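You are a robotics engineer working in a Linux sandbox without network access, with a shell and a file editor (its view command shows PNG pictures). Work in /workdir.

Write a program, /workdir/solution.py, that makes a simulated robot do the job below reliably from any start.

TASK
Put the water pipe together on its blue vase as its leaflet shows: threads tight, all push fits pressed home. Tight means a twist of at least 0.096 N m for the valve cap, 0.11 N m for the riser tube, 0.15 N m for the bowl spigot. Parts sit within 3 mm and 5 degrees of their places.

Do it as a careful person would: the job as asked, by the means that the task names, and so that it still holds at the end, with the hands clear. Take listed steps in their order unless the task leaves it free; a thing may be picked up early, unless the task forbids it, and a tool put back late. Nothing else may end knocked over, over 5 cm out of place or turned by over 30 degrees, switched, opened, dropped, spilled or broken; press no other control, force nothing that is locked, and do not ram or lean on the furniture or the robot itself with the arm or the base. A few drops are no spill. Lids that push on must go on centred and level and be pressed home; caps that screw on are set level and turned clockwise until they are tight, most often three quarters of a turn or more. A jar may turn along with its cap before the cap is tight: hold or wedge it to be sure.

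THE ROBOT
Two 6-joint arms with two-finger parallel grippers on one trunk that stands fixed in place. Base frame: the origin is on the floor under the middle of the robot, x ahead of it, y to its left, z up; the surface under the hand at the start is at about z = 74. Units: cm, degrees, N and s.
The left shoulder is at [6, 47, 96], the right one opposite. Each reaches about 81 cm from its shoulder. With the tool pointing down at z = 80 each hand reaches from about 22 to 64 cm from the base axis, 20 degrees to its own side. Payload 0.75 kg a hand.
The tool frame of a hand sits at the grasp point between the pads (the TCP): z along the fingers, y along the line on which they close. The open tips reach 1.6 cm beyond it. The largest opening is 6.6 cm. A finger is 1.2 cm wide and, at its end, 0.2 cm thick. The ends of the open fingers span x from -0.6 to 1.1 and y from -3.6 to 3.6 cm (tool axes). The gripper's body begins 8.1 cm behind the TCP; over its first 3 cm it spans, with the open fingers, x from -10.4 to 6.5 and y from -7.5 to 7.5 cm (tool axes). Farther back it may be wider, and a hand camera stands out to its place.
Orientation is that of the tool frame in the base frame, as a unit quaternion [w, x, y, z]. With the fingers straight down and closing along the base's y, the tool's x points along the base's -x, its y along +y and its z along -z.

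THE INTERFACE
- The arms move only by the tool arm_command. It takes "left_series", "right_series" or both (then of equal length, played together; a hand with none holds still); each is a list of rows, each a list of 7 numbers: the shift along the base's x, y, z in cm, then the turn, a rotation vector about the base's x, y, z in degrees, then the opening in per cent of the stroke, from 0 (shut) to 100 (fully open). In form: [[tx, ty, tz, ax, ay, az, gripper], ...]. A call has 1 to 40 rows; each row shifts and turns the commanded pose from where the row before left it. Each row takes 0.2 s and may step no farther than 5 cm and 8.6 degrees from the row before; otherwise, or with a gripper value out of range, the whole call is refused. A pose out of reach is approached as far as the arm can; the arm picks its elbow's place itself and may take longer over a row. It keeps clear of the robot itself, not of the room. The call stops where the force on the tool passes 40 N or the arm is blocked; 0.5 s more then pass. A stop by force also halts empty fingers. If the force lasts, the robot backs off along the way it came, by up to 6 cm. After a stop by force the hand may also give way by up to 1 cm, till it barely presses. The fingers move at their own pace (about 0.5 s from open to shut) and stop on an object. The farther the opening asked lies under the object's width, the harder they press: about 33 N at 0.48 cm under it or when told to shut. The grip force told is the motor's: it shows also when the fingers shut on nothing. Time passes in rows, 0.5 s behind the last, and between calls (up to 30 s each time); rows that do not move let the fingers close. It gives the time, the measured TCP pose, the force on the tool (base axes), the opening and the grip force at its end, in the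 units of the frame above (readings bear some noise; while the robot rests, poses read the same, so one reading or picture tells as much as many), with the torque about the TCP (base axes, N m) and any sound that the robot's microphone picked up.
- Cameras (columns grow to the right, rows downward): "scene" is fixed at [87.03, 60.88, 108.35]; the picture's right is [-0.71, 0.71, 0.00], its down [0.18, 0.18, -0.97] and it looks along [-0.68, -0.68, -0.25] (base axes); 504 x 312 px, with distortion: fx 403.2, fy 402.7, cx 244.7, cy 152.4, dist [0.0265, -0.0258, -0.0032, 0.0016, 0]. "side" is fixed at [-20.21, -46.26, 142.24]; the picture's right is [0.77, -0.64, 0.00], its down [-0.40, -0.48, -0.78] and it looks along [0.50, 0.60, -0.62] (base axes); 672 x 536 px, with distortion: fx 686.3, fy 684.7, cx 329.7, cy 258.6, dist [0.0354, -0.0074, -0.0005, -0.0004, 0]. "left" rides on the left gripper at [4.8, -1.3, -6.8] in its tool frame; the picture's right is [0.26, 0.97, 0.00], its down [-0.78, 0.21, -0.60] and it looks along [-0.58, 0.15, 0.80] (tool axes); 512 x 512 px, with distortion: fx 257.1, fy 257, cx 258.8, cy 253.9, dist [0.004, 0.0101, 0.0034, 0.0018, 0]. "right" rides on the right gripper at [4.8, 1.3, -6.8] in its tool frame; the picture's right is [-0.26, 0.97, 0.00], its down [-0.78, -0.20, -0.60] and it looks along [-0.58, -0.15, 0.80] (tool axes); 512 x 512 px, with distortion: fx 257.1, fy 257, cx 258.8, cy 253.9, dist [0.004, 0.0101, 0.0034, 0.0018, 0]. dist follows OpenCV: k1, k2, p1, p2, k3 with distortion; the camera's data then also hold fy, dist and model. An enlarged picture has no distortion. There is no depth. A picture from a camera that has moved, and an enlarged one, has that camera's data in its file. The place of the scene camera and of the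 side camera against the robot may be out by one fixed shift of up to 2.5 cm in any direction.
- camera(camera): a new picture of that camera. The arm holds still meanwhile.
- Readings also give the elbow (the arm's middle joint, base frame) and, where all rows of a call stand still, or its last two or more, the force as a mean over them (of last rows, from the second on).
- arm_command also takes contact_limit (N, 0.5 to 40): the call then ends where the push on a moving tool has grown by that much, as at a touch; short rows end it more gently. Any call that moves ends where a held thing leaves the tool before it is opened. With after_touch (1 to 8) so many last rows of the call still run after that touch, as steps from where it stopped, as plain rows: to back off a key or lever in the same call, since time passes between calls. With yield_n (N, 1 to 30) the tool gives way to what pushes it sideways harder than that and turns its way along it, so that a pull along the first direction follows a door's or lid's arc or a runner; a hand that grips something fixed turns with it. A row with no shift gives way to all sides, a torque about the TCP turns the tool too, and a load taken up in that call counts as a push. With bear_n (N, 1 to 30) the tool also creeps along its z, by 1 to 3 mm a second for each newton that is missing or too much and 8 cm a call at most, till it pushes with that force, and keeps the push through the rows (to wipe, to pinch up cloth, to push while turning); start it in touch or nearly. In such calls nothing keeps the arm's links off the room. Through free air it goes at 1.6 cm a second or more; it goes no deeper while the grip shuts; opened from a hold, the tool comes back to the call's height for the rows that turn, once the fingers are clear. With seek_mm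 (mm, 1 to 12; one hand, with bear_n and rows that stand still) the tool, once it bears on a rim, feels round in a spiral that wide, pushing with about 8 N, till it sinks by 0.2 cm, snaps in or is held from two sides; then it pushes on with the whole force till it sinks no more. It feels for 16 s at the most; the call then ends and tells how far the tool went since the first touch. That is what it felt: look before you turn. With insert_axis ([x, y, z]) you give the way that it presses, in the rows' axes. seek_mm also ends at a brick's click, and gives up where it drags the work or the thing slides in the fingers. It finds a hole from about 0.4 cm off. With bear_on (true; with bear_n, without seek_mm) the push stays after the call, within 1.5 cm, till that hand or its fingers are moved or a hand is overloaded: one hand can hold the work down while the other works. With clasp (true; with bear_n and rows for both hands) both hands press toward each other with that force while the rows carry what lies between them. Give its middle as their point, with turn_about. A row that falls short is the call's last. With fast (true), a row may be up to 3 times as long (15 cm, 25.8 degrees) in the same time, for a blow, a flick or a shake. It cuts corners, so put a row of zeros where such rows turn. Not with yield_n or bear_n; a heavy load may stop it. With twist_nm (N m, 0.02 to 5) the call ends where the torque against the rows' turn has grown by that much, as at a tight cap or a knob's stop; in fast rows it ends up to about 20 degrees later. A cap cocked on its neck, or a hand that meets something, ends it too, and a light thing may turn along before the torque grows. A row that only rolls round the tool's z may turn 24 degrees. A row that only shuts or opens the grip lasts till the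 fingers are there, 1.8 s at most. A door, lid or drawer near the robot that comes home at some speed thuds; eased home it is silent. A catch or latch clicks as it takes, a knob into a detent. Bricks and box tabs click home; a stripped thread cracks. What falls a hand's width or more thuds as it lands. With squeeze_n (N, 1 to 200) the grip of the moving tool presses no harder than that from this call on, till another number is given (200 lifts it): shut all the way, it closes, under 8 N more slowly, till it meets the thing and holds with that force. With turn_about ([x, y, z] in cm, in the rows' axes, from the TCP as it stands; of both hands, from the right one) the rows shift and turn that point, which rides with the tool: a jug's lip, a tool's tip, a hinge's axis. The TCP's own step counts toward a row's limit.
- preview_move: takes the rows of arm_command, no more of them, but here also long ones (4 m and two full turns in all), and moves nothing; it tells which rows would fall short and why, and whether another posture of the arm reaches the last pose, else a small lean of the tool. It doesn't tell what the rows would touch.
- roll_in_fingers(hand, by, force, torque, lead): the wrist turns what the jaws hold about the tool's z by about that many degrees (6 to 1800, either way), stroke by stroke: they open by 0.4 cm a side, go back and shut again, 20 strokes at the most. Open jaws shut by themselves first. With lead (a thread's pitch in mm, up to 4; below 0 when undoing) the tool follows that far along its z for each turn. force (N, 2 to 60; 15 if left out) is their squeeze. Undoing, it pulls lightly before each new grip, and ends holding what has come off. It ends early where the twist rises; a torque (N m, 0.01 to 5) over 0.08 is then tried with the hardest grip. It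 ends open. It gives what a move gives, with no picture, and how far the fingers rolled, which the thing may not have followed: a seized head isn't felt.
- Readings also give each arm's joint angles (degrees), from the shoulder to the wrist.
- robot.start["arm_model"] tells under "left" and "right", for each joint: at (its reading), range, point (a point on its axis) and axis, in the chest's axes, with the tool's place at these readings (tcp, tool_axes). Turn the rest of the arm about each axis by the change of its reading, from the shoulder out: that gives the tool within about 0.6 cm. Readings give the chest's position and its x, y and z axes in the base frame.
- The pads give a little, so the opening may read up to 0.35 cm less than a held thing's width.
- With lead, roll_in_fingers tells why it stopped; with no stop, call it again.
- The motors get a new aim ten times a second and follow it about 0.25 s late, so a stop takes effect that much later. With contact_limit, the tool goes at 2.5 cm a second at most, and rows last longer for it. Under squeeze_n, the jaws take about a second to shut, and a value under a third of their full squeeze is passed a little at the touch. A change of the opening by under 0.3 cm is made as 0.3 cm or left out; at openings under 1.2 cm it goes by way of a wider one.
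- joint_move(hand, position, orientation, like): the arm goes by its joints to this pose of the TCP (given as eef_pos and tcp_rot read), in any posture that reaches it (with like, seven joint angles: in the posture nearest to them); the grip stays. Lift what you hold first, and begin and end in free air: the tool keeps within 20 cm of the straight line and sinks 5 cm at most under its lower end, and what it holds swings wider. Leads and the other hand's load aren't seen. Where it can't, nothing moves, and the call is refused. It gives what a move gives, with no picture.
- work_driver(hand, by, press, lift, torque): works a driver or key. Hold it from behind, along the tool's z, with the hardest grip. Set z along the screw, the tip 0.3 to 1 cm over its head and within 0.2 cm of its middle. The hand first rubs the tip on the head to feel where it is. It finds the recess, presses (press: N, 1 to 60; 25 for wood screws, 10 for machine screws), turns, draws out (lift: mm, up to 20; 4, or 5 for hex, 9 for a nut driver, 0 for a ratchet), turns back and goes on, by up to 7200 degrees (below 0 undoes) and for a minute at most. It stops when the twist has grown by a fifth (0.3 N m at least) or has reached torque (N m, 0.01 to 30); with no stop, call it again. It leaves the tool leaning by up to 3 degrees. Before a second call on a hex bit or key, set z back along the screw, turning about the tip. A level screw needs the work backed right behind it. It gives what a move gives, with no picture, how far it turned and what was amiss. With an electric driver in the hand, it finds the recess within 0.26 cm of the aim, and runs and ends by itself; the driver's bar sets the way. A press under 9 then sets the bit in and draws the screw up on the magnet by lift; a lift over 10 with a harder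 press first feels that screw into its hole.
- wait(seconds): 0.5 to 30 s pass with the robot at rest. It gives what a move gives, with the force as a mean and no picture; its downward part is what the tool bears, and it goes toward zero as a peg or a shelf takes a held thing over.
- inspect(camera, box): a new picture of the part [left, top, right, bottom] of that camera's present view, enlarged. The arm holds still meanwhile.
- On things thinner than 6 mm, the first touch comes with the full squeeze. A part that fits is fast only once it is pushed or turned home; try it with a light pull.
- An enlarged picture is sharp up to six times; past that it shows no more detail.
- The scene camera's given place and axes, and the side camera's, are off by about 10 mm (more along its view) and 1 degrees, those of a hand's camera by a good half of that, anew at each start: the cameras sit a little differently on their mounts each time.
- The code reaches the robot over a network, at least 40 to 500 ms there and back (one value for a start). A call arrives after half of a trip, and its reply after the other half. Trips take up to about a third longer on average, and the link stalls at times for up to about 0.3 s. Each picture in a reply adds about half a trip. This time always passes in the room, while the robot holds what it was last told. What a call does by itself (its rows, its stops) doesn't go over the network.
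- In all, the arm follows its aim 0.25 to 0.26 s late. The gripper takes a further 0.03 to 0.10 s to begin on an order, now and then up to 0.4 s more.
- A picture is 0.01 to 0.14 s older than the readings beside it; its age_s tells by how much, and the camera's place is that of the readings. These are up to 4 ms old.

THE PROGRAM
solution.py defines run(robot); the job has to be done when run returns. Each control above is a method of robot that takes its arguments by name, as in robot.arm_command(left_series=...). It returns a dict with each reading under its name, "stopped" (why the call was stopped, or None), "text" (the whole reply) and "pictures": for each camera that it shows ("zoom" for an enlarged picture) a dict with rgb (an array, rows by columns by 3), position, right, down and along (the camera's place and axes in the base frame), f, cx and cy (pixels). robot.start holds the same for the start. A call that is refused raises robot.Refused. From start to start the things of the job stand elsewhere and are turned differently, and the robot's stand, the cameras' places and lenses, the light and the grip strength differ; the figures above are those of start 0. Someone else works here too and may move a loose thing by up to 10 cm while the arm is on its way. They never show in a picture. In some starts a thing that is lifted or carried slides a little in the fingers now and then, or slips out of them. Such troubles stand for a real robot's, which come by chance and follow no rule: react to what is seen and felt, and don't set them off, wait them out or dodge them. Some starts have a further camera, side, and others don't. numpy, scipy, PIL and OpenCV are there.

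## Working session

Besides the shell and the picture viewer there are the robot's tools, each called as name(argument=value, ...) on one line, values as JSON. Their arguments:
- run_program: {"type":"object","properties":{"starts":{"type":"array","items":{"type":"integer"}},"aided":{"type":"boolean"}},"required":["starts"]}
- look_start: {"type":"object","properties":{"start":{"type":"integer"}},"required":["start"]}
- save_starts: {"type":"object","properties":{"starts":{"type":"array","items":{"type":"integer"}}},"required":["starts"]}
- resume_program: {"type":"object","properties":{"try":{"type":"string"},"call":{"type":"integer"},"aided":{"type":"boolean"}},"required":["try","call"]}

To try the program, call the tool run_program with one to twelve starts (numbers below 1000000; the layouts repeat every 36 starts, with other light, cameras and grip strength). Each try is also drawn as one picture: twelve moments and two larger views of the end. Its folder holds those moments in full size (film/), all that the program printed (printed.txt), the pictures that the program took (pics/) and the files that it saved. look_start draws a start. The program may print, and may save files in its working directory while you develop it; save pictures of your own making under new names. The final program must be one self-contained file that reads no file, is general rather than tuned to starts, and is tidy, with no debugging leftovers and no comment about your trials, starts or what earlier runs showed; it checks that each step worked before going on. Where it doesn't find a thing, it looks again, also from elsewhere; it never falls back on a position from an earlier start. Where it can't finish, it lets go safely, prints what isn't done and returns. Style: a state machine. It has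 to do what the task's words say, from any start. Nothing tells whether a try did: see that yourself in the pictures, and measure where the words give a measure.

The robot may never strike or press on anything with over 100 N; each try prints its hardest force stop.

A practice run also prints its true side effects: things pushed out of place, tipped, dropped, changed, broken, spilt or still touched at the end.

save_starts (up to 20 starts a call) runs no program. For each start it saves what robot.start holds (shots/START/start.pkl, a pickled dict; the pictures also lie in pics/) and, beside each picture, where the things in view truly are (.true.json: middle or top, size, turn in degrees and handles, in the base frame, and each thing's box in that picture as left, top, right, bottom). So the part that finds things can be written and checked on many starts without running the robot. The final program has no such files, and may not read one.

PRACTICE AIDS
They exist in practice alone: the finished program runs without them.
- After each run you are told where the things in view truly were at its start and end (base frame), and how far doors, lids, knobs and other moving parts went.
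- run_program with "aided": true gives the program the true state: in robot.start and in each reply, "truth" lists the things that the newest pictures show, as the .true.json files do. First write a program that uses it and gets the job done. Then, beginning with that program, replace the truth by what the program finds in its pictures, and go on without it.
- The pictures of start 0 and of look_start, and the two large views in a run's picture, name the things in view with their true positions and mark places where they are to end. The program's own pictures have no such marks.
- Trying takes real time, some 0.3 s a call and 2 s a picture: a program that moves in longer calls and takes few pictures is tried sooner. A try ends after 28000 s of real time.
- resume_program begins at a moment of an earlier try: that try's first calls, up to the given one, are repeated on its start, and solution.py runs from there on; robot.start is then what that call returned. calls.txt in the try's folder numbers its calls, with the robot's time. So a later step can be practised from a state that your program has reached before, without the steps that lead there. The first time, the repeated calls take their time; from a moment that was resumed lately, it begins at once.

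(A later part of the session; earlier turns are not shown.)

```bash
cd /workdir/dev/src; cat f_arm.py g_sight.py
```

```text
# ---------------------------------------------------------------- moving an arm

class Trouble(Exception):
    """A step did not work out; the message tells what was seen or felt."""


class Arm:
    """Drives one arm to true postures, allowing for the give (degrees per N m) and the drag in its joints."""

    STROKE = 6.6
    GIVE = np.array([0.3, 0.155, 0.17, 0.7, 0.35, 1.0])
    DRAG = np.array([0.27, 0.1, 0.1, 0.1, 0.1, 0.28])
    DRAG_UNDER_LOAD = np.array([0.0, 0.08, 0.11, 0.0, 0.0, 0.0])

    def __init__(self, robot, belief, hand):
        self.robot, self.hand, self.other = robot, hand, None
        self.model = Kinematics(robot.start, hand)
        motors = self.read(robot.start)
        self.lens = View.of(robot.start["pictures"][hand])
        self.tool = Tool(belief, self.model, motors, self.model.forward(motors).inv @ self.lens.pose)
        self.sense, self.opening, self.held, self.claims = np.zeros(6), self.STROKE, None, []
        self.aim = self.lead(motors)

    def read(self, reply):
        self.width, self.force = reply[self.hand + "_width"], np.array(reply[self.hand + "_force"])
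        self.torque = np.array(reply[self.hand + "_wrist_torque"])
        axes = Rotation.from_quat(np.roll(reply[self.hand + "_tcp_rot"], -1)).as_matrix()
        motors = np.array(reply[self.hand + "_joint angles"])[Kinematics.MOVING]
        return self.model.refined(motors, 0.03, Pose(axes, reply[self.hand + "_eef_pos"]), (0.02, 0.06))

    def heed(self, reply):
        for arm in (self, self.other):
            arm.tool.follow(arm.read(reply))
        return reply

    def picture(self, box=None):
        if box is None:
            view = View.of(self.robot.camera(camera=self.hand)["pictures"][self.hand])
        else:
            view = View.of(self.robot.inspect(camera=self.hand, box=box)["pictures"]["zoom"])
        self.tool.follow(self.model.refined(self.tool.motors, 0.2, view.pose @ self.tool.mount.inv, (0.01, 0.03)))
        return view

    def box_round(self, point, radius):
        """The square of the camera's picture that shows a ball in the room."""
        uv = self.lens.project(self.tool.camera.pose.inv @ point + radius * np.vstack([np.eye(3), -np.eye(3)]))
        half = int(np.clip(0.55 * np.ptp(uv, axis=0).max(), 43, self.lens.size.min() // 2))
        u, v = np.clip(uv.mean(0), half, self.lens.size - half).astype(int).tolist()
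        return [u - half, v - half, u + half, v + half]

    def lag(self, motors, push=np.zeros(3)):
        """The aim that holds the motors at these angles while the tool pushes (N), and the drag to either side."""
        push = push + EZ * (WEIGHTS.get(self.held.name, 0.3) if self.held else 0.0)
        load = self.model.weights(motors) - 0.01 * np.degrees(push @ self.model.jacobian(motors)[:3])
        return motors - self.GIVE * load, self.DRAG + self.DRAG_UNDER_LOAD * abs(load)

    def lead(self, motors, push=np.zeros(3)):
        middle, drag = self.lag(motors, push)
        return middle + self.sense * drag

    def resync(self):
        self.aim = self.lead(self.tool.motors)

    def play(self, aims, pace, **options):
        """Takes the aim through these motor angles, at up to pace cm a row."""
        rows, before = [], self.model.forward(self.aim)
        for aim in aims:
            rates = [self.model.jacobian(q) @ (aim - self.aim) for q in np.linspace(self.aim, aim, 5)]
            count = int(max(max(norm(rate[:3]) / pace, norm(rate[3:]) / 7.8) for rate in rates)) + 1
            for pose in map(self.model.forward, np.linspace(self.aim, aim, count + 1)[1:]):
                rows.append([*difference(pose, before, np.zeros(3)).tolist(), 100 * self.opening / self.STROKE])
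                before = pose
            self.aim = aim
        for start in range(0, len(rows), 40):
            reply = self.heed(self.robot.arm_command(**{self.hand + "_series": rows[start:start + 40]}, **options))
            if reply["stopped"]:
                self.resync()
                return reply["stopped"]
        return None

    def move(self, postures, pace=4.0, free=True):
        """Goes through true postures: in free air, or else with the tool perhaps held up by what it touches."""
        aims, motors = [], self.tool.motors
        middle, drag = self.lag(motors)
        self.sense = np.clip((self.aim - middle) / drag, -1, 1)
        for goal in map(self.tool.motors_for, postures):
            sense, most = self.sense, np.minimum(0.45 + 0.5 * abs(goal - motors), 1)
            self.sense = np.clip(sense + (goal - motors) / 0.1, np.minimum(-most, sense), np.maximum(most, sense))
            if abs(sense - self.sense)[:3].max() > 1:
                aims.append(self.lead(motors))
            aims.append(self.lead(goal))
            motors = goal
        stopped = self.play(aims + aims[-1:], pace)
        if free:
            self.resync()
            if stopped:
                raise Trouble(f"the {self.hand} arm was stopped: {stopped}")
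        return stopped

    def glide(self, pose, pace=1.0, free=True):
        """Takes the tool to a pose along a straight line."""
        here = self.tool.pose
        shares = np.linspace(0, 1, int(norm(pose.p - here.p) / 2.5) + 2)[1:]
        solved = [self.tool.solve(step.R, step.p, self.tool.q) for step in (here.toward(pose, s) for s in shares)]
        if min(room for _, room in solved) < -4:
            raise Trouble(f"a place is beyond the reach of the {self.hand} arm")
        return self.move([q for q, _ in solved], pace, free)

    def reach(self, pose, within, point=PINCH, pace=1.0):
        """Glides to a pose and corrects, until a point of the tool is within so many cm of its place."""
        for _ in range(5):
            if norm((pose @ point - self.tool.pose @ point) * [1, 1, 0.6]) < within:
                break
            self.glide(pose, pace)

    def lean(self, pose, force):
        """Pushes straight down with about this force (N) on what holds the tool up at a pose."""
        here, below = (self.tool.motors_for(self.tool.solve(pose.R, pose.p - depth * EZ, self.tool.q)[0]) for depth in (0, 1))
        self.sense = np.clip(3 * (below - here), -1, 1) * min(force / 5, 1)
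        return self.play([self.lead(here, -force * EZ)] * 3, 0.5)

    def set_fingers(self, opening, **options):
        self.opening = float(np.clip(opening, 0.0, self.STROKE))
        return self.play([self.aim], 1.0, **options)


# ---------------------------------------------------------------- learning from pictures

WORK_SPACE = np.array([[17.0, -54.0], [82.0, 54.0]])
LONG = ("hub", "riser", "hose spigot")
SURE = 0.28
SYMMETRY = {"hub": 180, "rack": 360, "block": 90}


def resting(name, pose):
    """The pose nearest to this one in which a thing rests on the table."""
    middle = pose @ SHAPES[name].middle
    rest = min(rests(name), key=lambda rest: abs(angle(rest.axis, EZ) - angle(pose.axis, EZ)))
    axis = rot(EZ * (heading(pose.axis) - heading(rest.axis))) @ rest.axis
    return pose.turned(swing(pose.axis, axis), middle).shifted(EZ * (rest @ SHAPES[name].middle - middle))


class Shot:
    """A picture from a hand's camera, to be used before that arm moves on."""

    def __init__(self, world, arm, box=None):
        self.world, self.arm, self.camera = world, arm, arm.tool.camera
        self.view = arm.picture(box)

    def blockers(self, *unless):
        inward = self.camera.pose.inv
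        return [(shape, inward @ pose) for shape, pose in self.world.solids() if shape not in unless]

    def slopes(self, frame, shape):
        point = frame.pose @ shape.middle
        return twice(self.camera.pose.R.T) @ (frame.slopes(point) - self.camera.slopes(point))

    def match(self, frame, shape):
        slopes = self.slopes(frame, shape)
        doubt = 2 * slopes @ self.world.belief.doubt @ slopes.T + variances([0.06, 0.06, 0.15], 1.0)
        return find(self.view, shape, self.camera.pose.inv @ frame.pose, self.blockers(shape), doubt)

    def tint(self, fit, name):
        """The share of a fitted thing that has the right colour."""
        points = fit.pose @ fit.shape.facing(fit.pose.inv.p)
        points = points[self.view.holds(self.view.project(points)) & ~hidden(points, fit.blockers)]
        if len(points) < 3:
            return 0.0
        return painted(sample(self.view.colour, self.view.project(points)[None]), PAINT[name]).mean()

    def below(self, uv, height):
        """The point at this height that a pixel shows."""
        camera = self.camera.pose
        ray = self.view.ray(uv) @ camera.R.T
        return camera.p + ray * (height - camera.p[2]) / np.minimum(ray[..., 2:], -0.05)

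    def beside(self, solids):
        """The pixels that look at the work space and show none of these placed shapes."""
        w, h = self.view.size
        spots = self.below(np.stack(np.meshgrid(np.arange(2, w, 4), np.arange(2, h, 4)), -1), TABLE + 2)
        mask = ((spots[..., :2] > WORK_SPACE[0]) & (spots[..., :2] < WORK_SPACE[1])).all(-1)
        mask = cv2.resize(mask.astype(np.uint8), (w, h))
        for shape, pose in solids:
            for solid in shape.solids:
                points = pose @ solid.corners
                if (points[:, 2] > 0.8).sum() > 2:
                    points[:, 2] = np.maximum(points[:, 2], 0.8)
                    corners = cv2.convexHull(self.view.project(points).astype(np.int32))
                    cv2.fillConvexPoly(mask, corners, 0)
                    cv2.polylines(mask, [corners], True, 0, 9)
        return mask > 0

    def patches(self, paint, radius, mask):
        """The pixels at the middles of patches of about this colour and size."""
        colour = self.view.colour
        here = painted(colour, paint) & mask
        if paint == "steel":
            shine = np.log(colour[..., 2] + 0.3)
            streaked = cv2.dilate(abs(shine - cv2.GaussianBlur(shine, (0, 0), 3)), np.ones((5, 5), np.uint8)) > 0.07
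            here = streaked & (cv2.erode(here.astype(np.uint8), np.ones((7, 7), np.uint8)) > 0)
        if paint == "white":
            here &= colour[..., 2] > 1.2
        here = pooled(here.astype(np.float32), 4)
        size = 0.2 * radius * self.view.f / (self.camera.pose.p[2] - TABLE)
        strength = cv2.GaussianBlur(here, (0, 0), 0.6 * size) - cv2.GaussianBlur(here, (0, 0), 1.8 * size)
        found = []
        while strength.max() > 0.07 and len(found) < 5:
            v, u = np.unravel_index(strength.argmax(), strength.shape)
            found.append(np.array([4 * u + 2, 4 * v + 2]))
            cv2.circle(strength, (int(u), int(v)), int(1.3 * size) + 2, 0, -1)
        return found

    def guesses(self, name, uv, reach, fallen):
        """How well each way of resting near this pixel suits the picture, as (score, name, pose in the room)."""
        shape, camera, found = SHAPES[name], self.camera.pose, []
        blockers = self.blockers(shape)
        for rest in rests(name)[:None if fallen else 2 if name in LONG else 1]:
            spot = self.below(uv, (rest @ shape.middle)[2]) * [1, 1, 0]
            upright = abs(rest.axis[2]) > 0.99
            for yaw in range(0, SYMMETRY.get(name, 1) if upright else 360, 15 if shape.radius > 3.5 else 30):
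                pose = camera.inv @ Pose(rot(EZ * yaw), spot) @ rest
                if yaw == 0:
                    near = [blocker for blocker in blockers if in_line(shape, pose, *blocker)]
                score, pose = search(self.view, shape, pose, reach, near)[0]
                found.append((score, name, camera @ pose))
        return sorted(found, key=first, reverse=True)

    def sheet(self):
        """The pose of the leaflet, as a sheet brighter than all round it, and how many cm of its border agree."""
        shine = cv2.dilate(self.view.tone.min(2), np.ones((3, 3), np.uint8))
        paper = cv2.dilate(painted(self.view.colour, "paper").astype(np.uint8), np.ones((5, 5), np.uint8))
        rays = self.view.ray(np.stack(np.meshgrid(*map(np.arange, self.view.size // 8)), -1).reshape(-1, 2) * 8 + 4)
        free = ~hidden(20 * rays, self.blockers()[:4]).reshape(self.view.size[::-1] // 8)
        foot, top = SHAPES["leaflet"].corners[[0, 4]] * [1, 0, 1]
        up, long = unit(top - foot), norm(top - foot)
        border = [(foot + y * EY + s * long * up, up * (2 * s - 1)) for y in range(-18, 19, 4) for s in (0, 1)]
        border += [(foot + 21 * s * EY + h * up, s * EY) for h in range(3, 30, 4) for s in (1, -1)]
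        points = np.array([[point - 0.6 * out, point + 0.9 * out] for point, out in border])
        spots = np.stack(np.meshgrid(np.arange(58, 88, 0.8), np.arange(-32, 18, 1.0), [TABLE]), -1).reshape(-1, 3)
        found = []
        for yaw in range(-14, 15, 2):
            uv = self.view.project(self.camera.pose.inv @ (points @ rot(EZ * yaw).T + spots[:, None, None]))
            u, v = np.moveaxis(np.clip(uv, 0, self.view.size - 1).astype(int), -1, 0)
            agree = np.clip((shine[v, u] @ [1, -1]) / 10, 0, 1) * paper[v, u][..., 0] - 0.5
            length = 8 * (agree * (self.view.holds(uv) & free[v // 8, u // 8]).all(-1)).sum(1)
            found.append((length.max(), Pose(rot(EZ * yaw), spots[length.argmax()])))
        return max(found, key=first)

    def absorb(self, frame, fit, limit=35.0):
        """Corrects the belief by a fit, unless the two are too much at odds."""
        middle = fit.pose @ fit.shape.middle
        flaw = variances(0.015, min(1.0, 2.0 / fit.shape.radius))
        flaw[:3, :3] += np.outer(middle, middle) * (0.012 / min(fit.shape.radius, 4.0)) ** 2
        for coarseness in (30.0, 1.0):
            slopes = fit.root @ self.slopes(frame, fit.shape)
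            miss = -fit.misfit(self.camera.pose.inv @ frame.pose)
            noise = coarseness * (1 + (0.52 / fit.score) ** 7) * (np.eye(6) + fit.root @ flaw @ fit.root.T)
            if coarseness > 1:
                fit.surprise = self.world.belief.surprise(slopes, miss, noise / 15)
                if fit.surprise > limit:
                    return False
            self.world.belief.learn(slopes, miss, noise)
        return True


class Chart:
    """What the pictures have shown of the table top, in squares of 1 cm."""

    def __init__(self):
        x, y = np.meshgrid(*(np.arange(low, high + 1) for low, high in WORK_SPACE.T), indexing="ij")
        self.spots = np.stack([x, y, np.full(x.shape, TABLE)], -1)
        self.seen, self.bare, self.searched = np.zeros((3, *x.shape))

    def add(self, shot):
        points = shot.camera.pose.inv @ self.spots
        uv = shot.view.project(points)
        seen = shot.view.holds(uv) & (sample(shot.beside(shot.blockers()).astype(np.float32), uv) > 0.5)
        seen = seen * np.clip((60 - norm(points, axis=-1)) / 20, 0, 1)
        self.seen += seen
        self.searched += seen
        self.bare += seen * (sample(shot.view.colour, uv)[..., 1] < 0.22)

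    def wipe(self, spot, radius):
        stale = (norm((self.spots - spot)[..., :2], axis=-1) < radius) & (self.bare < 0.1 * self.seen)
        self.seen[stale] = 0

    def away(self, squares):
        """For each square, the distance to the nearest of these."""
        return ndimage.distance_transform_edt(~squares) if squares.any() else np.full(squares.shape, 99.0)

    def clutter(self):
        """Squares on which something other than the table or a known thing was seen."""
        return ndimage.binary_opening((self.seen > 0.3) & (self.bare < 0.1 * self.seen), np.ones((2, 2)))

    def read(self, values, points):
        return ndimage.map_coordinates(values, np.moveaxis(points[..., :2] - WORK_SPACE[0], -1, 0), order=1, mode="nearest")


class World:
    def __init__(self, robot):
        self.belief, self.chart = Belief(), Chart()
        self.arms = [Arm(robot, self.belief, hand) for hand in HANDS]
        self.arms[0].other, self.arms[1].other = self.arms[::-1]
        self.things = {name: Thing(self.belief, name) for name in SHAPES}

    def known(self):
        return [thing for thing in self.things.values() if thing.known]

    def solids(self):
        hands = [(shape, arm.tool.pose) for arm in self.arms for shape in fingers(round(arm.width, 2))]
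        return hands + [(thing.shape, thing.pose) for thing in self.known()]

    def pin(self, thing, pose, shift, turn, limit=20.0):
        """Learns that a thing has a pose, along those of the room's axes for which the deviation is small."""
        slopes, noise = thing.slopes(thing.middle), variances(shift, turn)
        miss = difference(pose, thing.pose, thing.pivot)
        if self.belief.surprise(slopes, miss, noise) < limit:
            self.belief.learn(slopes, miss, noise)

    def settle(self, thing, slack=1.0):
        """Learns that a thing rests on the table, if it seems to."""
        pose = resting(thing.name, thing.pose)
        upright = abs(pose.axis[2]) > 0.99
        rack = self.things["rack"]
        if thing.name != "ball" and (upright or rack.known and norm(rack.middle - thing.middle) > 13):
            self.pin(thing, pose, slack * np.array([9, 9, 0.03 if upright else 0.08]),
                     slack * np.array([0.2, 0.2, 90]) if upright else 90, limit=14.0)

    def relax(self):
        """Lets newer pictures count for more than older ones."""
        for arm in self.arms:
            arm.tool.relax(0.004)
        for thing in self.known():
            if not thing.parent:
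                thing.loosen(variances(0.05, 0.4))

    def doubt_between(self, frame, other, point):
        slopes = frame.slopes(point) - other.slopes(point)
        return slopes @ self.belief.doubt @ slopes.T

    def check(self, shot, thing):
        """Looks for a thing where it should be: the fit if it is there, None if it is out of sight, else False."""
        fit = shot.match(thing, thing.shape)
        if fit.share < 0.3 and fit.outline.length < 10:
            return None
        if fit.score < 0.36 or shot.tint(fit, thing.name) < 0.25 or not shot.absorb(thing, fit):
            return False if fit.share > 0.6 else None
        sight = unit(shot.camera.pose.p - thing.middle)
        if all(angle(sight, other) > 15 for other in thing.sightings):
            thing.sightings.append(sight)
            thing.trust += fit.score - 0.3
        return fit

    def review(self, shot):
        """Checks the known things in a picture, and forgets those that are missed more often than seen."""
        for thing in sorted(self.known(), key=lambda thing: -thing.shape.radius):
            if thing.name in PAINT and shot.view.holds(shot.view.project(shot.camera.pose.inv @ thing.middle)):
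                if self.check(shot, thing) is False and not thing.parent:
                    thing.trust = min(thing.trust - 0.25, SURE)

    def scan(self, shot, paints, fallen):
        """Looks in a picture for the missing things of these colours."""
        for paint in paints:
            for name in PAINTS[paint][3]:
                if self.things[name].trust > SURE or name == "block" and not self.things["rack"].known:
                    continue
                mask = shot.beside(shot.blockers(*[SHAPES["rack"], SHAPES["block"]] * (paint in ("red", "steel") or fallen)))
                radius = min(SHAPES[name].radius, 5.0)
                leads = [shot.guesses(name, uv, 1.0 + 0.6 * radius, fallen)[0] for uv in shot.patches(paint, radius, mask)]
                for score, _, pose in sorted(leads, key=first, reverse=True)[:2]:
                    if score > (0.27 if name in LONG else 0.33) and self.things[name].trust <= SURE:
                        self.identify(shot.arm, name, pose, fallen)

    def identify(self, arm, name, pose, fallen):
        """Takes a close picture of what may be a missing thing, and weighs it against the others of its colour."""
        spot = pose @ SHAPES[name].middle
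        shot = Shot(self, arm, arm.box_round(spot, SHAPES[name].radius + 1.2))
        camera = shot.camera.pose
        uv, fits = shot.view.project(camera.inv @ spot), []
        doubt = twice(camera.R.T) @ variances([0.5, 0.5, 0.9], 5.0) @ twice(camera.R)
        for rival in PAINTS[PAINT[name]][3]:
            shape = SHAPES[rival]
            if self.things[rival].trust > SURE and norm(self.things[rival].middle - spot) > shape.radius:
                continue
            guesses = shot.guesses(rival, uv, 1.0 + abs(shape.radius - SHAPES[name].radius), fallen or shape.radius < 2.5)
            for score, _, guess in guesses[:2]:
                for spin in (0, 180) if rival == "hub" else (0,):
                    if score > max(0.26, guesses[0][0] - 0.08):
                        fit = find(shot.view, shape, camera.inv @ guess @ Pose(rot(EZ * spin)), shot.blockers(shape), doubt)
                        if fit.share > 0.6 and fit.weakest() > 0.15 and shot.tint(fit, rival) > 0.3:
                            fits.append(((fit.score - 0.25) * fit.outline.length ** 0.4, rival, fit))
        if fits:
            _, name, fit = max(fits, key=first)
            if fit.score > 0.44 and fit.score - 0.3 > self.things[name].trust:
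                self.admit(shot, self.things[name], fit)

    def admit(self, shot, thing, fit):
        pose = shot.camera.pose @ fit.pose
        if thing.name == "ball" or thing.name == "bead" and pose.axis[2] < 0:
            pose = pose.turned(swing(pose.axis, EZ if thing.name == "ball" else -pose.axis), pose @ thing.pivot)
        thing.put(pose, variances(4.0, 12.0))
        thing.trust, thing.sightings = fit.score - 0.3, [unit(shot.camera.pose.p - thing.middle)]
        shot.absorb(thing, fit)
        if thing.trust > SURE:
            self.settle(thing, 8.0)
        else:
            thing.loosen(variances(0.4, 4.0))
        self.chart.wipe(thing.middle, thing.shape.radius + 0.6 * thing.shape.height)

    def seek_leaflet(self, arm):
        length, pose = Shot(self, arm).sheet()
        leaflet = self.things["leaflet"]
        if (length - 25) / 70 > leaflet.trust:
            leaflet.put(pose, variances(1.0, 2.0))
            leaflet.trust = (length - 25) / 70
```

```bash
cd /workdir/dev/src; cat h_plan.py i_look.py
```

```text
# ---------------------------------------------------------------- the leaflet's steps, and ways to hold the parts

class Step:
    """A part's seat on the part under it, how far above the seat the two meet, and how it is made fast.

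    A push fit is pressed with the fingertips at this (height, opening); a thread needs this torque (N m).
    """

    def __init__(self, name, onto, seat, entry, offset=0.0, stem=0.0, press=None, torque=None):
        self.name, self.onto, self.entry, self.press, self.torque = name, onto, entry, press, torque
        self.mouth = entry + stem
        self.seat = Pose(p=(offset, 0, seat))


STEPS = [
    Step("white seal", "vase", 8.9, 1.6, press=(2.5, 4.3)),
    Step("hub", "white seal", -6.0, 1.82, stem=6.68, press=(10.6, 2.4)),
    Step("ball", "hub", 10.7, 1.22, -PORT),
    Step("black seal", "hub", 11.11, 1.0, PORT, press=(1.8, 1.6)),
    Step("valve cap", "hub", 10.6, 1.32, -PORT, torque=0.096),
    Step("hose spigot", "black seal", 0.5, 1.3, press=(4.1, 0.0)),
    Step("riser", "hub", 10.6, 0.85, torque=0.11),
    Step("collar", "riser", 1.5, 6.9),
    Step("bead", "riser", 4.1, 4.3),
    Step("dish", "riser", 7.1, 1.3),
    Step("bowl spigot", "riser", 7.5, 0.9, torque=0.15),
    Step("orange seal", "bowl spigot", 1.3, 1.5, press=(0.79, 2.6)),
    Step("head", "orange seal", 0.79, 1.21, press=(5.2, 4.75)),
    Step("lid", "head", 4.55, 0.65, press=(3.29, 0.0)),
]

# Places to pinch: the point (x, z) on the part, its width there, and the slope of the wall in degrees.
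HOLDS = {
    "vase": [(0, 9.3, 5.27, 0)], "white seal": [(2.18, 2.15, 0.95, 0)], "ball": [(0, 0.8, 1.2, 0)],
    "hub": [(PORT, 11.4, 2.3, 0), (-PORT, 11.35, 1.78, 0), (0, 9.8, 5.19, 0)],
    "black seal": [(0, 1.62, 2.3, 0)], "valve cap": [(0, 1.2, 2.58, 0)], "hose spigot": [(0, 3.3, 1.34, 0)],
    "riser": [(0, 3.2, 1.0, 0), (0, 6.0, 1.0, 0)], "collar": [(0, 1.3, 3.2, 0)], "bead": [(0, 1.75, 3.8, 0)],
    "dish": [(5.5, 1.05, 0.25, 33)], "bowl spigot": [(0, 0.9, 2.7, 0)], "orange seal": [(0, 1.45, 2.35, 0)],
    "head": [(0, 4.55, 5.37, 0)], "lid": [(0, 2.85, 1.77, 0)],
}
SQUASH = {"black seal": 0.16, "orange seal": 0.2}
SPINS = [Pose(rot(EZ * spin)) for spin in range(0, 360, 15)]
PARK = np.array([10.0, -25.0, 105.0, 0.0, 100.0, 0.0])


class Grip:
    """The tool's pose in a part's frame, the part's width there, and the opening that lets it in."""

    def __init__(self, point, R, width):
        self.pose, self.width = Pose(R, point - R @ PINCH), width
        self.opening = min(width + 1.5, Arm.STROKE)


@functools.lru_cache(None)
def grips(name):
    found = []
    for x, z, width, slope in HOLDS[name]:
        spins = (90, -90) if x else (0,) if SHAPES[name].round else (0, 180)
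        for spin, tilt, side in itertools.product(spins, (0, 15, 28, 38, 60, 75, 90, 105), (1, -1)):
            if tilt or side > 0:
                found.append(Grip(np.array([x, 0, z]), rot(EY * slope) @ tool_axes(spin, side * tilt), width))
    return found


def alike(name, pose):
    """The poses that are the same to a thing as this one."""
    if not SHAPES[name].round:
        return [pose]
    plain = Pose(rot(EZ * heading(pose.axis)) @ rot(EY * angle(pose.axis, EZ)), pose.p)
    return [plain @ spin for spin in SPINS]


def backed(tool, distance):
    return tool.shifted(-distance * tool.axis)


# ---------------------------------------------------------------- planning postures and routes

@functools.lru_cache(60)
def hand_balls(width):
    """Balls (x, y, z, radius) that cover the hand at this opening."""
    half = [(x, width / 2 + 0.08 + 0.27 * h, TIP - h, 0.08 + 0.17 * h) for h in (0.1, 0.6, 1.2, 2.0, 3.0, 4.2)
            for x in np.linspace(-0.1 - 0.25 * h, 0.76 + 0.08 * h, 3)]
    half += [(x, width / 2 + 1.5, z, 1.15) for x in (-1.7, 0, 1.7) for z in (-4.4, -6.2)]
    half += [(x, y, -8.5, 2.0) for x in (-1.1, 1.1) for y in (1.2, 3.7, 6.2)]
    half += [(4.9, 1.1, -7.5, 2.3), (-5.5, 0.5, -12, 3.2), (-8.2, 0.5, -12, 3.2)]
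    return np.vstack([half, np.multiply(half, [1, -1, 1, 1]), [(0, 0, z, 4.0) for z in (-12.5, -16, -19.5)]])


def arm_balls(tool, q, balls):
    """The middles and radii of the balls round the hand and the forearm, for a stack of postures."""
    R, tcp, elbow, wrist, _ = tool.model.chain(q)
    forearm = elbow[:, None] + (wrist - elbow)[:, None] * np.linspace(0.2, 0.9, 7)[:, None]
    middles = np.concatenate([balls[:, :3] @ R.transpose(0, 2, 1) + tcp[:, None], forearm], 1)
    return tool.base.local @ middles, np.r_[balls[:, 3], np.full(7, 3.8)]


def cloud(name, pose):
    shape = SHAPES[name]
    return pose @ shape.surface(0.4 if shape.radius < 15 else 1.2)[0]


class Space:
    """The room that an arm has among the things and the furniture."""

    def __init__(self, world, arm, *unless, more=(), floor=TABLE):
        self.world, self.arm, self.tool, self.floor = world, arm, arm.tool, floor
        moving = (*unless, arm.tool)
        points = [cloud(thing.name, thing.pose) for thing in world.known() if not any(map(thing.rides_on, moving))]
        self.tree = cKDTree(np.vstack([*points, *more, np.zeros((1, 3))]), balanced_tree=False)
        self.clutter = world.chart.away(world.chart.clutter())

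    def balls(self):
        """The balls round the hand as it is now, and round what it holds."""
        loads = [self.tool.pose.inv @ thing.pose @ thing.shape.surface(1.0)[0] for thing in self.world.known()
                 if thing.rides_on(self.tool)]
        width = self.arm.width if loads else max(self.arm.width, self.arm.opening)
        return np.vstack([hand_balls(round(width, 1))] + [np.c_[load, np.full(len(load), 0.2)] for load in loads])

    def gaps(self, q, balls):
        """For each posture, the least gap between the arm and the room."""
        points, radii = arm_balls(self.tool, q, balls)
        x, z = points[..., 0], points[..., 2]
        things = np.minimum(self.tree.query(points, distance_upper_bound=6.5)[0], 6.5)
        trunk = np.hypot(np.maximum(x - 16.5, 0), np.maximum(z - 83.5, 0))
        clutter = np.hypot(self.world.chart.read(self.clutter, points), np.maximum(z - TABLE - 3, 0))
        return np.minimum(np.min([things, trunk, z - self.floor + 0.5], 0) - radii, np.maximum(clutter - radii, 0.25)).min(1)

    def apart(self, q, balls):
        """For each posture, the least gap to the other arm, where it is and where it is about to be."""
        other = self.arm.other
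        theirs, sizes = arm_balls(other.tool, np.array([other.tool.q, *other.claims]), hand_balls(round(other.width)))
        points, radii = arm_balls(self.tool, q, balls)
        distance, nearest = cKDTree(theirs.reshape(-1, 3)).query(points, 3)
        return (distance - sizes[nearest % len(sizes)] - radii[:, None]).min((1, 2))

    def strain(self, q, room):
        """What a posture costs for being near a joint's limit, a straight wrist or a straight arm."""
        cost = 10 / (abs(room) + 1.5) + 4 * np.exp(-(q[:, 4] / 14) ** 2) + (q[:, 3] / 80) ** 2 + (q[:, 5] / 160) ** 4
        return np.where(room > 0, cost, np.inf)

    def rate(self, tools, opening, rise):
        """What it costs to work at each of these tool poses, to back away from it and to rise from it."""
        R, p = np.array([tool.R for tool in tools]), np.array([tool.p for tool in tools])
        there = self.tool.solve(R, p)
        solved = [there] + [self.tool.solve(R, p + shift, there[0]) for shift in (-2 * R[..., 2], -5 * R[..., 2], rise * EZ)]
        cost = np.max([self.strain(q, room) for q, room in solved], 0)
        gap = np.full(len(tools), 1.8)
        for q, _ in solved:
            some = np.isfinite(cost) & (gap > 0.08)
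            gap[some] = np.minimum(gap[some], self.gaps(q[some], hand_balls(round(opening, 1))))
        return np.where(gap > 0.08, cost + 1.2 / np.maximum(gap, 0.08), np.inf)

    def route(self, goal):
        """Postures that lead to the goal without touching anything, or None."""
        start, balls, random = self.tool.q, self.balls(), np.random.default_rng(0)
        nodes = [start, goal]
        for q in (start, goal):
            pose = self.tool.at(q)
            for shift in (4 * EZ, 9 * EZ, 15 * EZ, -6 * pose.axis, -12 * pose.axis):
                raised, room = self.tool.solve(pose.R, pose.p + shift, q)
                nodes += [raised] * int(room > 0)
        for share, back, bend in random.uniform([-0.2, 5, -10], [1.2, 50, 35], (30, 3)):
            between = start + (goal - start) * np.clip(share + random.normal(0, 0.2, 6), 0, 1)
            nodes.append(np.clip(between + [0, -back, bend, 0, (back - bend) / 2, 0], *(self.tool.model.limits + [6, -6]).T))
        nodes = np.array(nodes)
        ends = np.minimum(self.gaps(nodes[:2], balls), self.apart(nodes[:2], balls) - 1)
        tips = self.tool.model.chain(nodes[:2])[1]

        def clear(a, b):
            q = np.linspace(a, b, int(abs(b - a) @ [1.0, 1.0, 0.8, 0.3, 0.4, 0.2] / 2.5) + 3)
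            need = (ends - 0.25 + 0.15 * norm(self.tool.model.chain(q)[1][:, None] - tips, axis=-1)).min(1)
            return (np.minimum(self.gaps(q, balls), self.apart(q, balls) - 1) >= np.minimum(need, 2.0)).all()

        lengths = norm((nodes[:, None] - nodes) * [1, 1, 1, 0.6, 0.6, 0.4], axis=-1) + 6
        tried = set()
        while True:
            before = dijkstra(lengths, indices=0, return_predecessors=True)[1]
            if before[1] < 0:
                return None
            path = [1]
            while path[0]:
                path.insert(0, before[path[0]])
            for edge in set(zip(path, path[1:])) - tried:
                tried.add(edge)
                lengths[edge] *= clear(*nodes[list(edge)])
            if all(lengths[edge] for edge in zip(path, path[1:])):
                return nodes[path[1:]]

    def viewpoint(self, points, distances, slopes, worth):
        """The posture from which the camera best sees these points; worth(sight, distance) rates a line of sight."""
        target, gaze = points.mean(0), swing([-0.2, 0, 1], EZ)
        lines = list(itertools.product(range(0, 360, 15), slopes))
        R = np.array([tool_axes(azimuth, 90 - slope) for azimuth, slope in lines])
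        line, roll, distance = np.array(list(itertools.product(range(len(lines)), range(5), distances))).T
        sight = R[line, :, 2]
        R = R[line] @ turns(2, np.radians(60.0 * (roll - 2))) @ gaze
        eyes = target - sight * distance[:, None]
        q, room = self.tool.solve(R, eyes - R @ self.tool.mount.p)
        cost = 0.5 * self.strain(q, room - 2) + norm(q - self.tool.q, axis=1) / 150 - worth(sight, distance)
        other, balls = self.arm.other, self.balls()
        screens = [(shape, other.tool.pose) for shape in (HAND, *fingers(round(other.width, 2)))]
        screens += [(thing.shape, thing.pose) for thing in self.world.known()]

        @functools.lru_cache(None)
        def hidden_share(k):
            eye = Pose(p=eyes[line == k][0]).inv
            near = [(shape, eye @ pose) for shape, pose in screens if in_line(
                SHAPES["white seal"], eye @ Pose(p=target), shape, eye @ pose)]
            return hidden(eye @ points, near).mean()

        best = np.inf, None
        for i in np.argsort(cost):
            if cost[i] >= best[0] - 1.0:
                break
            total = cost[i] + 5 * hidden_share(line[i])
            if total < best[0] and self.apart(q[[i]], balls)[0] > 3 and self.gaps(q[[i]], balls)[0] > 2.2:
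                best = total, q[i]
        return best[1]


class Errand:
    """The best way for an arm to take a thing to one of some poses, from which the load can rise so far."""

    def __init__(self, space, thing, start, goals, rise):
        self.arm, self.thing, self.cost = space.arm, thing, np.inf
        starts = alike(thing.name, start)
        for grip in grips(thing.name):
            picking, pick = self.best(space, starts, grip, grip.opening, 4.0)
            if picking < self.cost - 1:
                putting, put = self.best(space, goals, grip, min(grip.width + 0.9, Arm.STROKE), rise)
                if picking + putting < self.cost:
                    self.cost, self.grip, self.start, self.goal = picking + putting, grip, pick, put

    @staticmethod
    def best(space, poses, grip, opening, rise):
        down = np.array([pose.R[2] for pose in poses]) @ grip.pose.R
        some = np.flatnonzero((down[:, 2] < 0.3) & (abs(down[:, 1]) < 0.3 + abs(grip.pose.R[2, 1])))
        if not len(some):
            return np.inf, None
        cost = space.rate([poses[i] @ grip.pose for i in some], opening, rise)
        cost += np.degrees(np.arccos(np.minimum(-down[some, 2], 1))) / 30 + 5 * abs(abs(down[some, 1]) - abs(grip.pose.R[2, 1]))
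        return cost.min(), poses[some[cost.argmin()]]


# ---------------------------------------------------------------- getting about and looking round

COLOURED = ("blue", "clay", "green", "orange", "wood", "brass", "red")
GREY = ("white", "black", "steel")
WORK_MIDDLE = np.array([40.0, 0.0, TABLE])
BOXES = ([128, 0, 384, 256], [0, 0, 256, 256], [256, 0, 512, 256])


class Crew:
    """The two arms, which keep out of each other's way and lend each other their eyes."""

    def __init__(self, robot):
        self.world = World(robot)
        self.arms, self.things, self.chart = self.world.arms, self.world.things, self.world.chart
        self.floor = TABLE + 15

    def space(self, arm, *unless, more=()):
        return Space(self.world, arm, *unless, more=more, floor=self.floor)

    def travel(self, arm, goal):
        """Takes an arm to a posture round all that is known to be in the way."""
        for attempt in range(3):
            route = self.space(arm).route(goal)
            if route is not None:
                arm.move(route, 3.0 if arm.held else 4.0)
                if abs(arm.tool.q - goal).max() < 6:
                    return
            elif attempt == 0 and goal is not PARK:
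                self.park(arm.other)
        raise Trouble(f"the {arm.hand} arm found no clear way")

    def park(self, arm):
        arm.claims = arm.other.claims = []
        self.travel(arm, PARK)

    def approach(self, arm, pose, *later):
        """Takes the tool to a pose, with the other arm clear of that and of the poses that are to follow."""
        near = arm.tool.solve(later[-1].R, later[-1].p)[0]
        postures = np.array([arm.tool.solve(each.R, each.p, near)[0] for each in (pose, *later)])
        space, arm.other.claims = self.space(arm), []
        if space.apart(postures, space.balls()).min() < 2.5:
            self.park(arm.other)
        self.travel(arm, postures[0])
        arm.claims = list(postures)

    def calibrate(self, arm):
        """Learns where the hand's camera sits, from pictures of the fingers at two openings."""
        for opening in (3.0, Arm.STROKE):
            arm.set_fingers(opening)
            shot = Shot(self.world, arm, [120, 120, 400, 400])
            fit = shot.match(arm.tool, fingers(round(arm.width, 2))[0])
            if fit.score > 0.3:
                shot.absorb(arm.tool, fit)

    def hope(self, wanted, near):
        """Rates the chart's squares as places of missing things: near a point, or among the other parts."""
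        leads = [thing.middle for thing in self.world.known() if thing.name not in FIXTURES and thing.trust > SURE]
        middle = np.mean([*leads, WORK_MIDDLE], 0) if near is None else near
        hope = np.exp(-norm((self.chart.spots - middle)[..., :2] / ([28, 40] if near is None else 14), axis=-1) ** (
            2 if near is None else 1))
        hope *= np.clip(self.chart.away(self.chart.clutter()) / 8, 0.05, 1)
        if self.things["leaflet"].known:
            behind = self.things["leaflet"].pose.inv @ self.chart.spots
            hope *= (behind[..., 0] < -8) | (abs(behind[..., 1]) > 21)
        for thing in map(self.things.get, wanted):
            if 0 < thing.trust <= SURE:
                hope += 6 * (norm((self.chart.spots - thing.middle)[..., :2], axis=-1) < 6)
        return hope

    def search(self, wanted, views, near=None):
        """Looks over the table, from one place after another, until the wanted things are found."""
        self.chart.searched[:] = 0
        sights = [EZ]
        for count in range(views):
            if all(self.things[name].trust > SURE for name in wanted):
                break
            promise = ndimage.gaussian_filter(self.hope(wanted, near) * 0.4 ** self.chart.searched, 7, mode="constant")
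            spot = self.chart.spots[np.unravel_index(promise.argmax(), promise.shape)]
            self.chart.searched += norm(self.chart.spots - spot, axis=-1) < 9
            arm = min(self.arms, key=lambda arm: norm(spot - arm.model.shoulder))
            ring = spot + np.array([4 * level(azimuth) + EZ for azimuth in range(0, 360, 45)])
            if norm((arm.other.tool.pose.p - spot)[:2]) < 32:
                self.park(arm.other)
            arm.opening, arm.other.claims = Arm.STROKE, []
            q = self.space(arm).viewpoint(ring, (30, 34, 40), (50, 62, 74, 86), lambda sight, distance: (
                -3 * sight[:, 2] - distance / 10 - (sight @ np.transpose(sights)).max(1) ** 9))
            if q is not None:
                self.travel(arm, q)
                sights.append(unit(spot - arm.tool.camera.pose.p))
                self.sweep(arm, near is not None or count > 7)

    def sweep(self, arm, fallen):
        self.world.relax()
        shots = [Shot(self.world, arm, box) for box in BOXES]
        for shot in shots:
            self.world.review(shot)
            self.world.scan(shot, COLOURED, fallen)
        if self.floor > TABLE:
            self.world.seek_leaflet(arm)
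        for shot in shots:
            self.world.scan(shot, GREY, fallen)
        for shot in shots:
            self.chart.add(shot)

    def look(self, arm, point, radius, *things):
        """Checks things in one close picture of a place."""
        shot = Shot(self.world, arm, arm.box_round(point, radius))
        return [self.world.check(shot, thing) for thing in things]

    def watch(self, arm, thing, reference, point, radius):
        """Takes an arm to where its camera tells most about how a thing lies against another."""
        doubt = self.world.doubt_between(thing, reference, point)[:3, :3] + 0.02 ** 2 * np.eye(3)

        def worth(sight, distance):
            along = sight[:, :, None] * sight[:, None]
            gain = (along / 0.012 ** 2 + (np.eye(3) - along) / 0.0015 ** 2) / distance[:, None, None] ** 2
            return -np.log(np.trace(np.linalg.inv(np.linalg.inv(doubt) + gain), axis1=1, axis2=2)) - distance / 12

        ring = point + np.array([radius * level(azimuth) + z * EZ for azimuth in range(0, 360, 45) for z in (-0.7, 0.7)])
        arm.opening = Arm.STROKE
        q = self.space(arm).viewpoint(ring, (15, 19, 24, 31), (12, 24, 38), worth)
        if q is None:
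            raise Trouble(f"the {arm.hand} camera found no place from which to see the {thing.name}")
        self.travel(arm, q)
```

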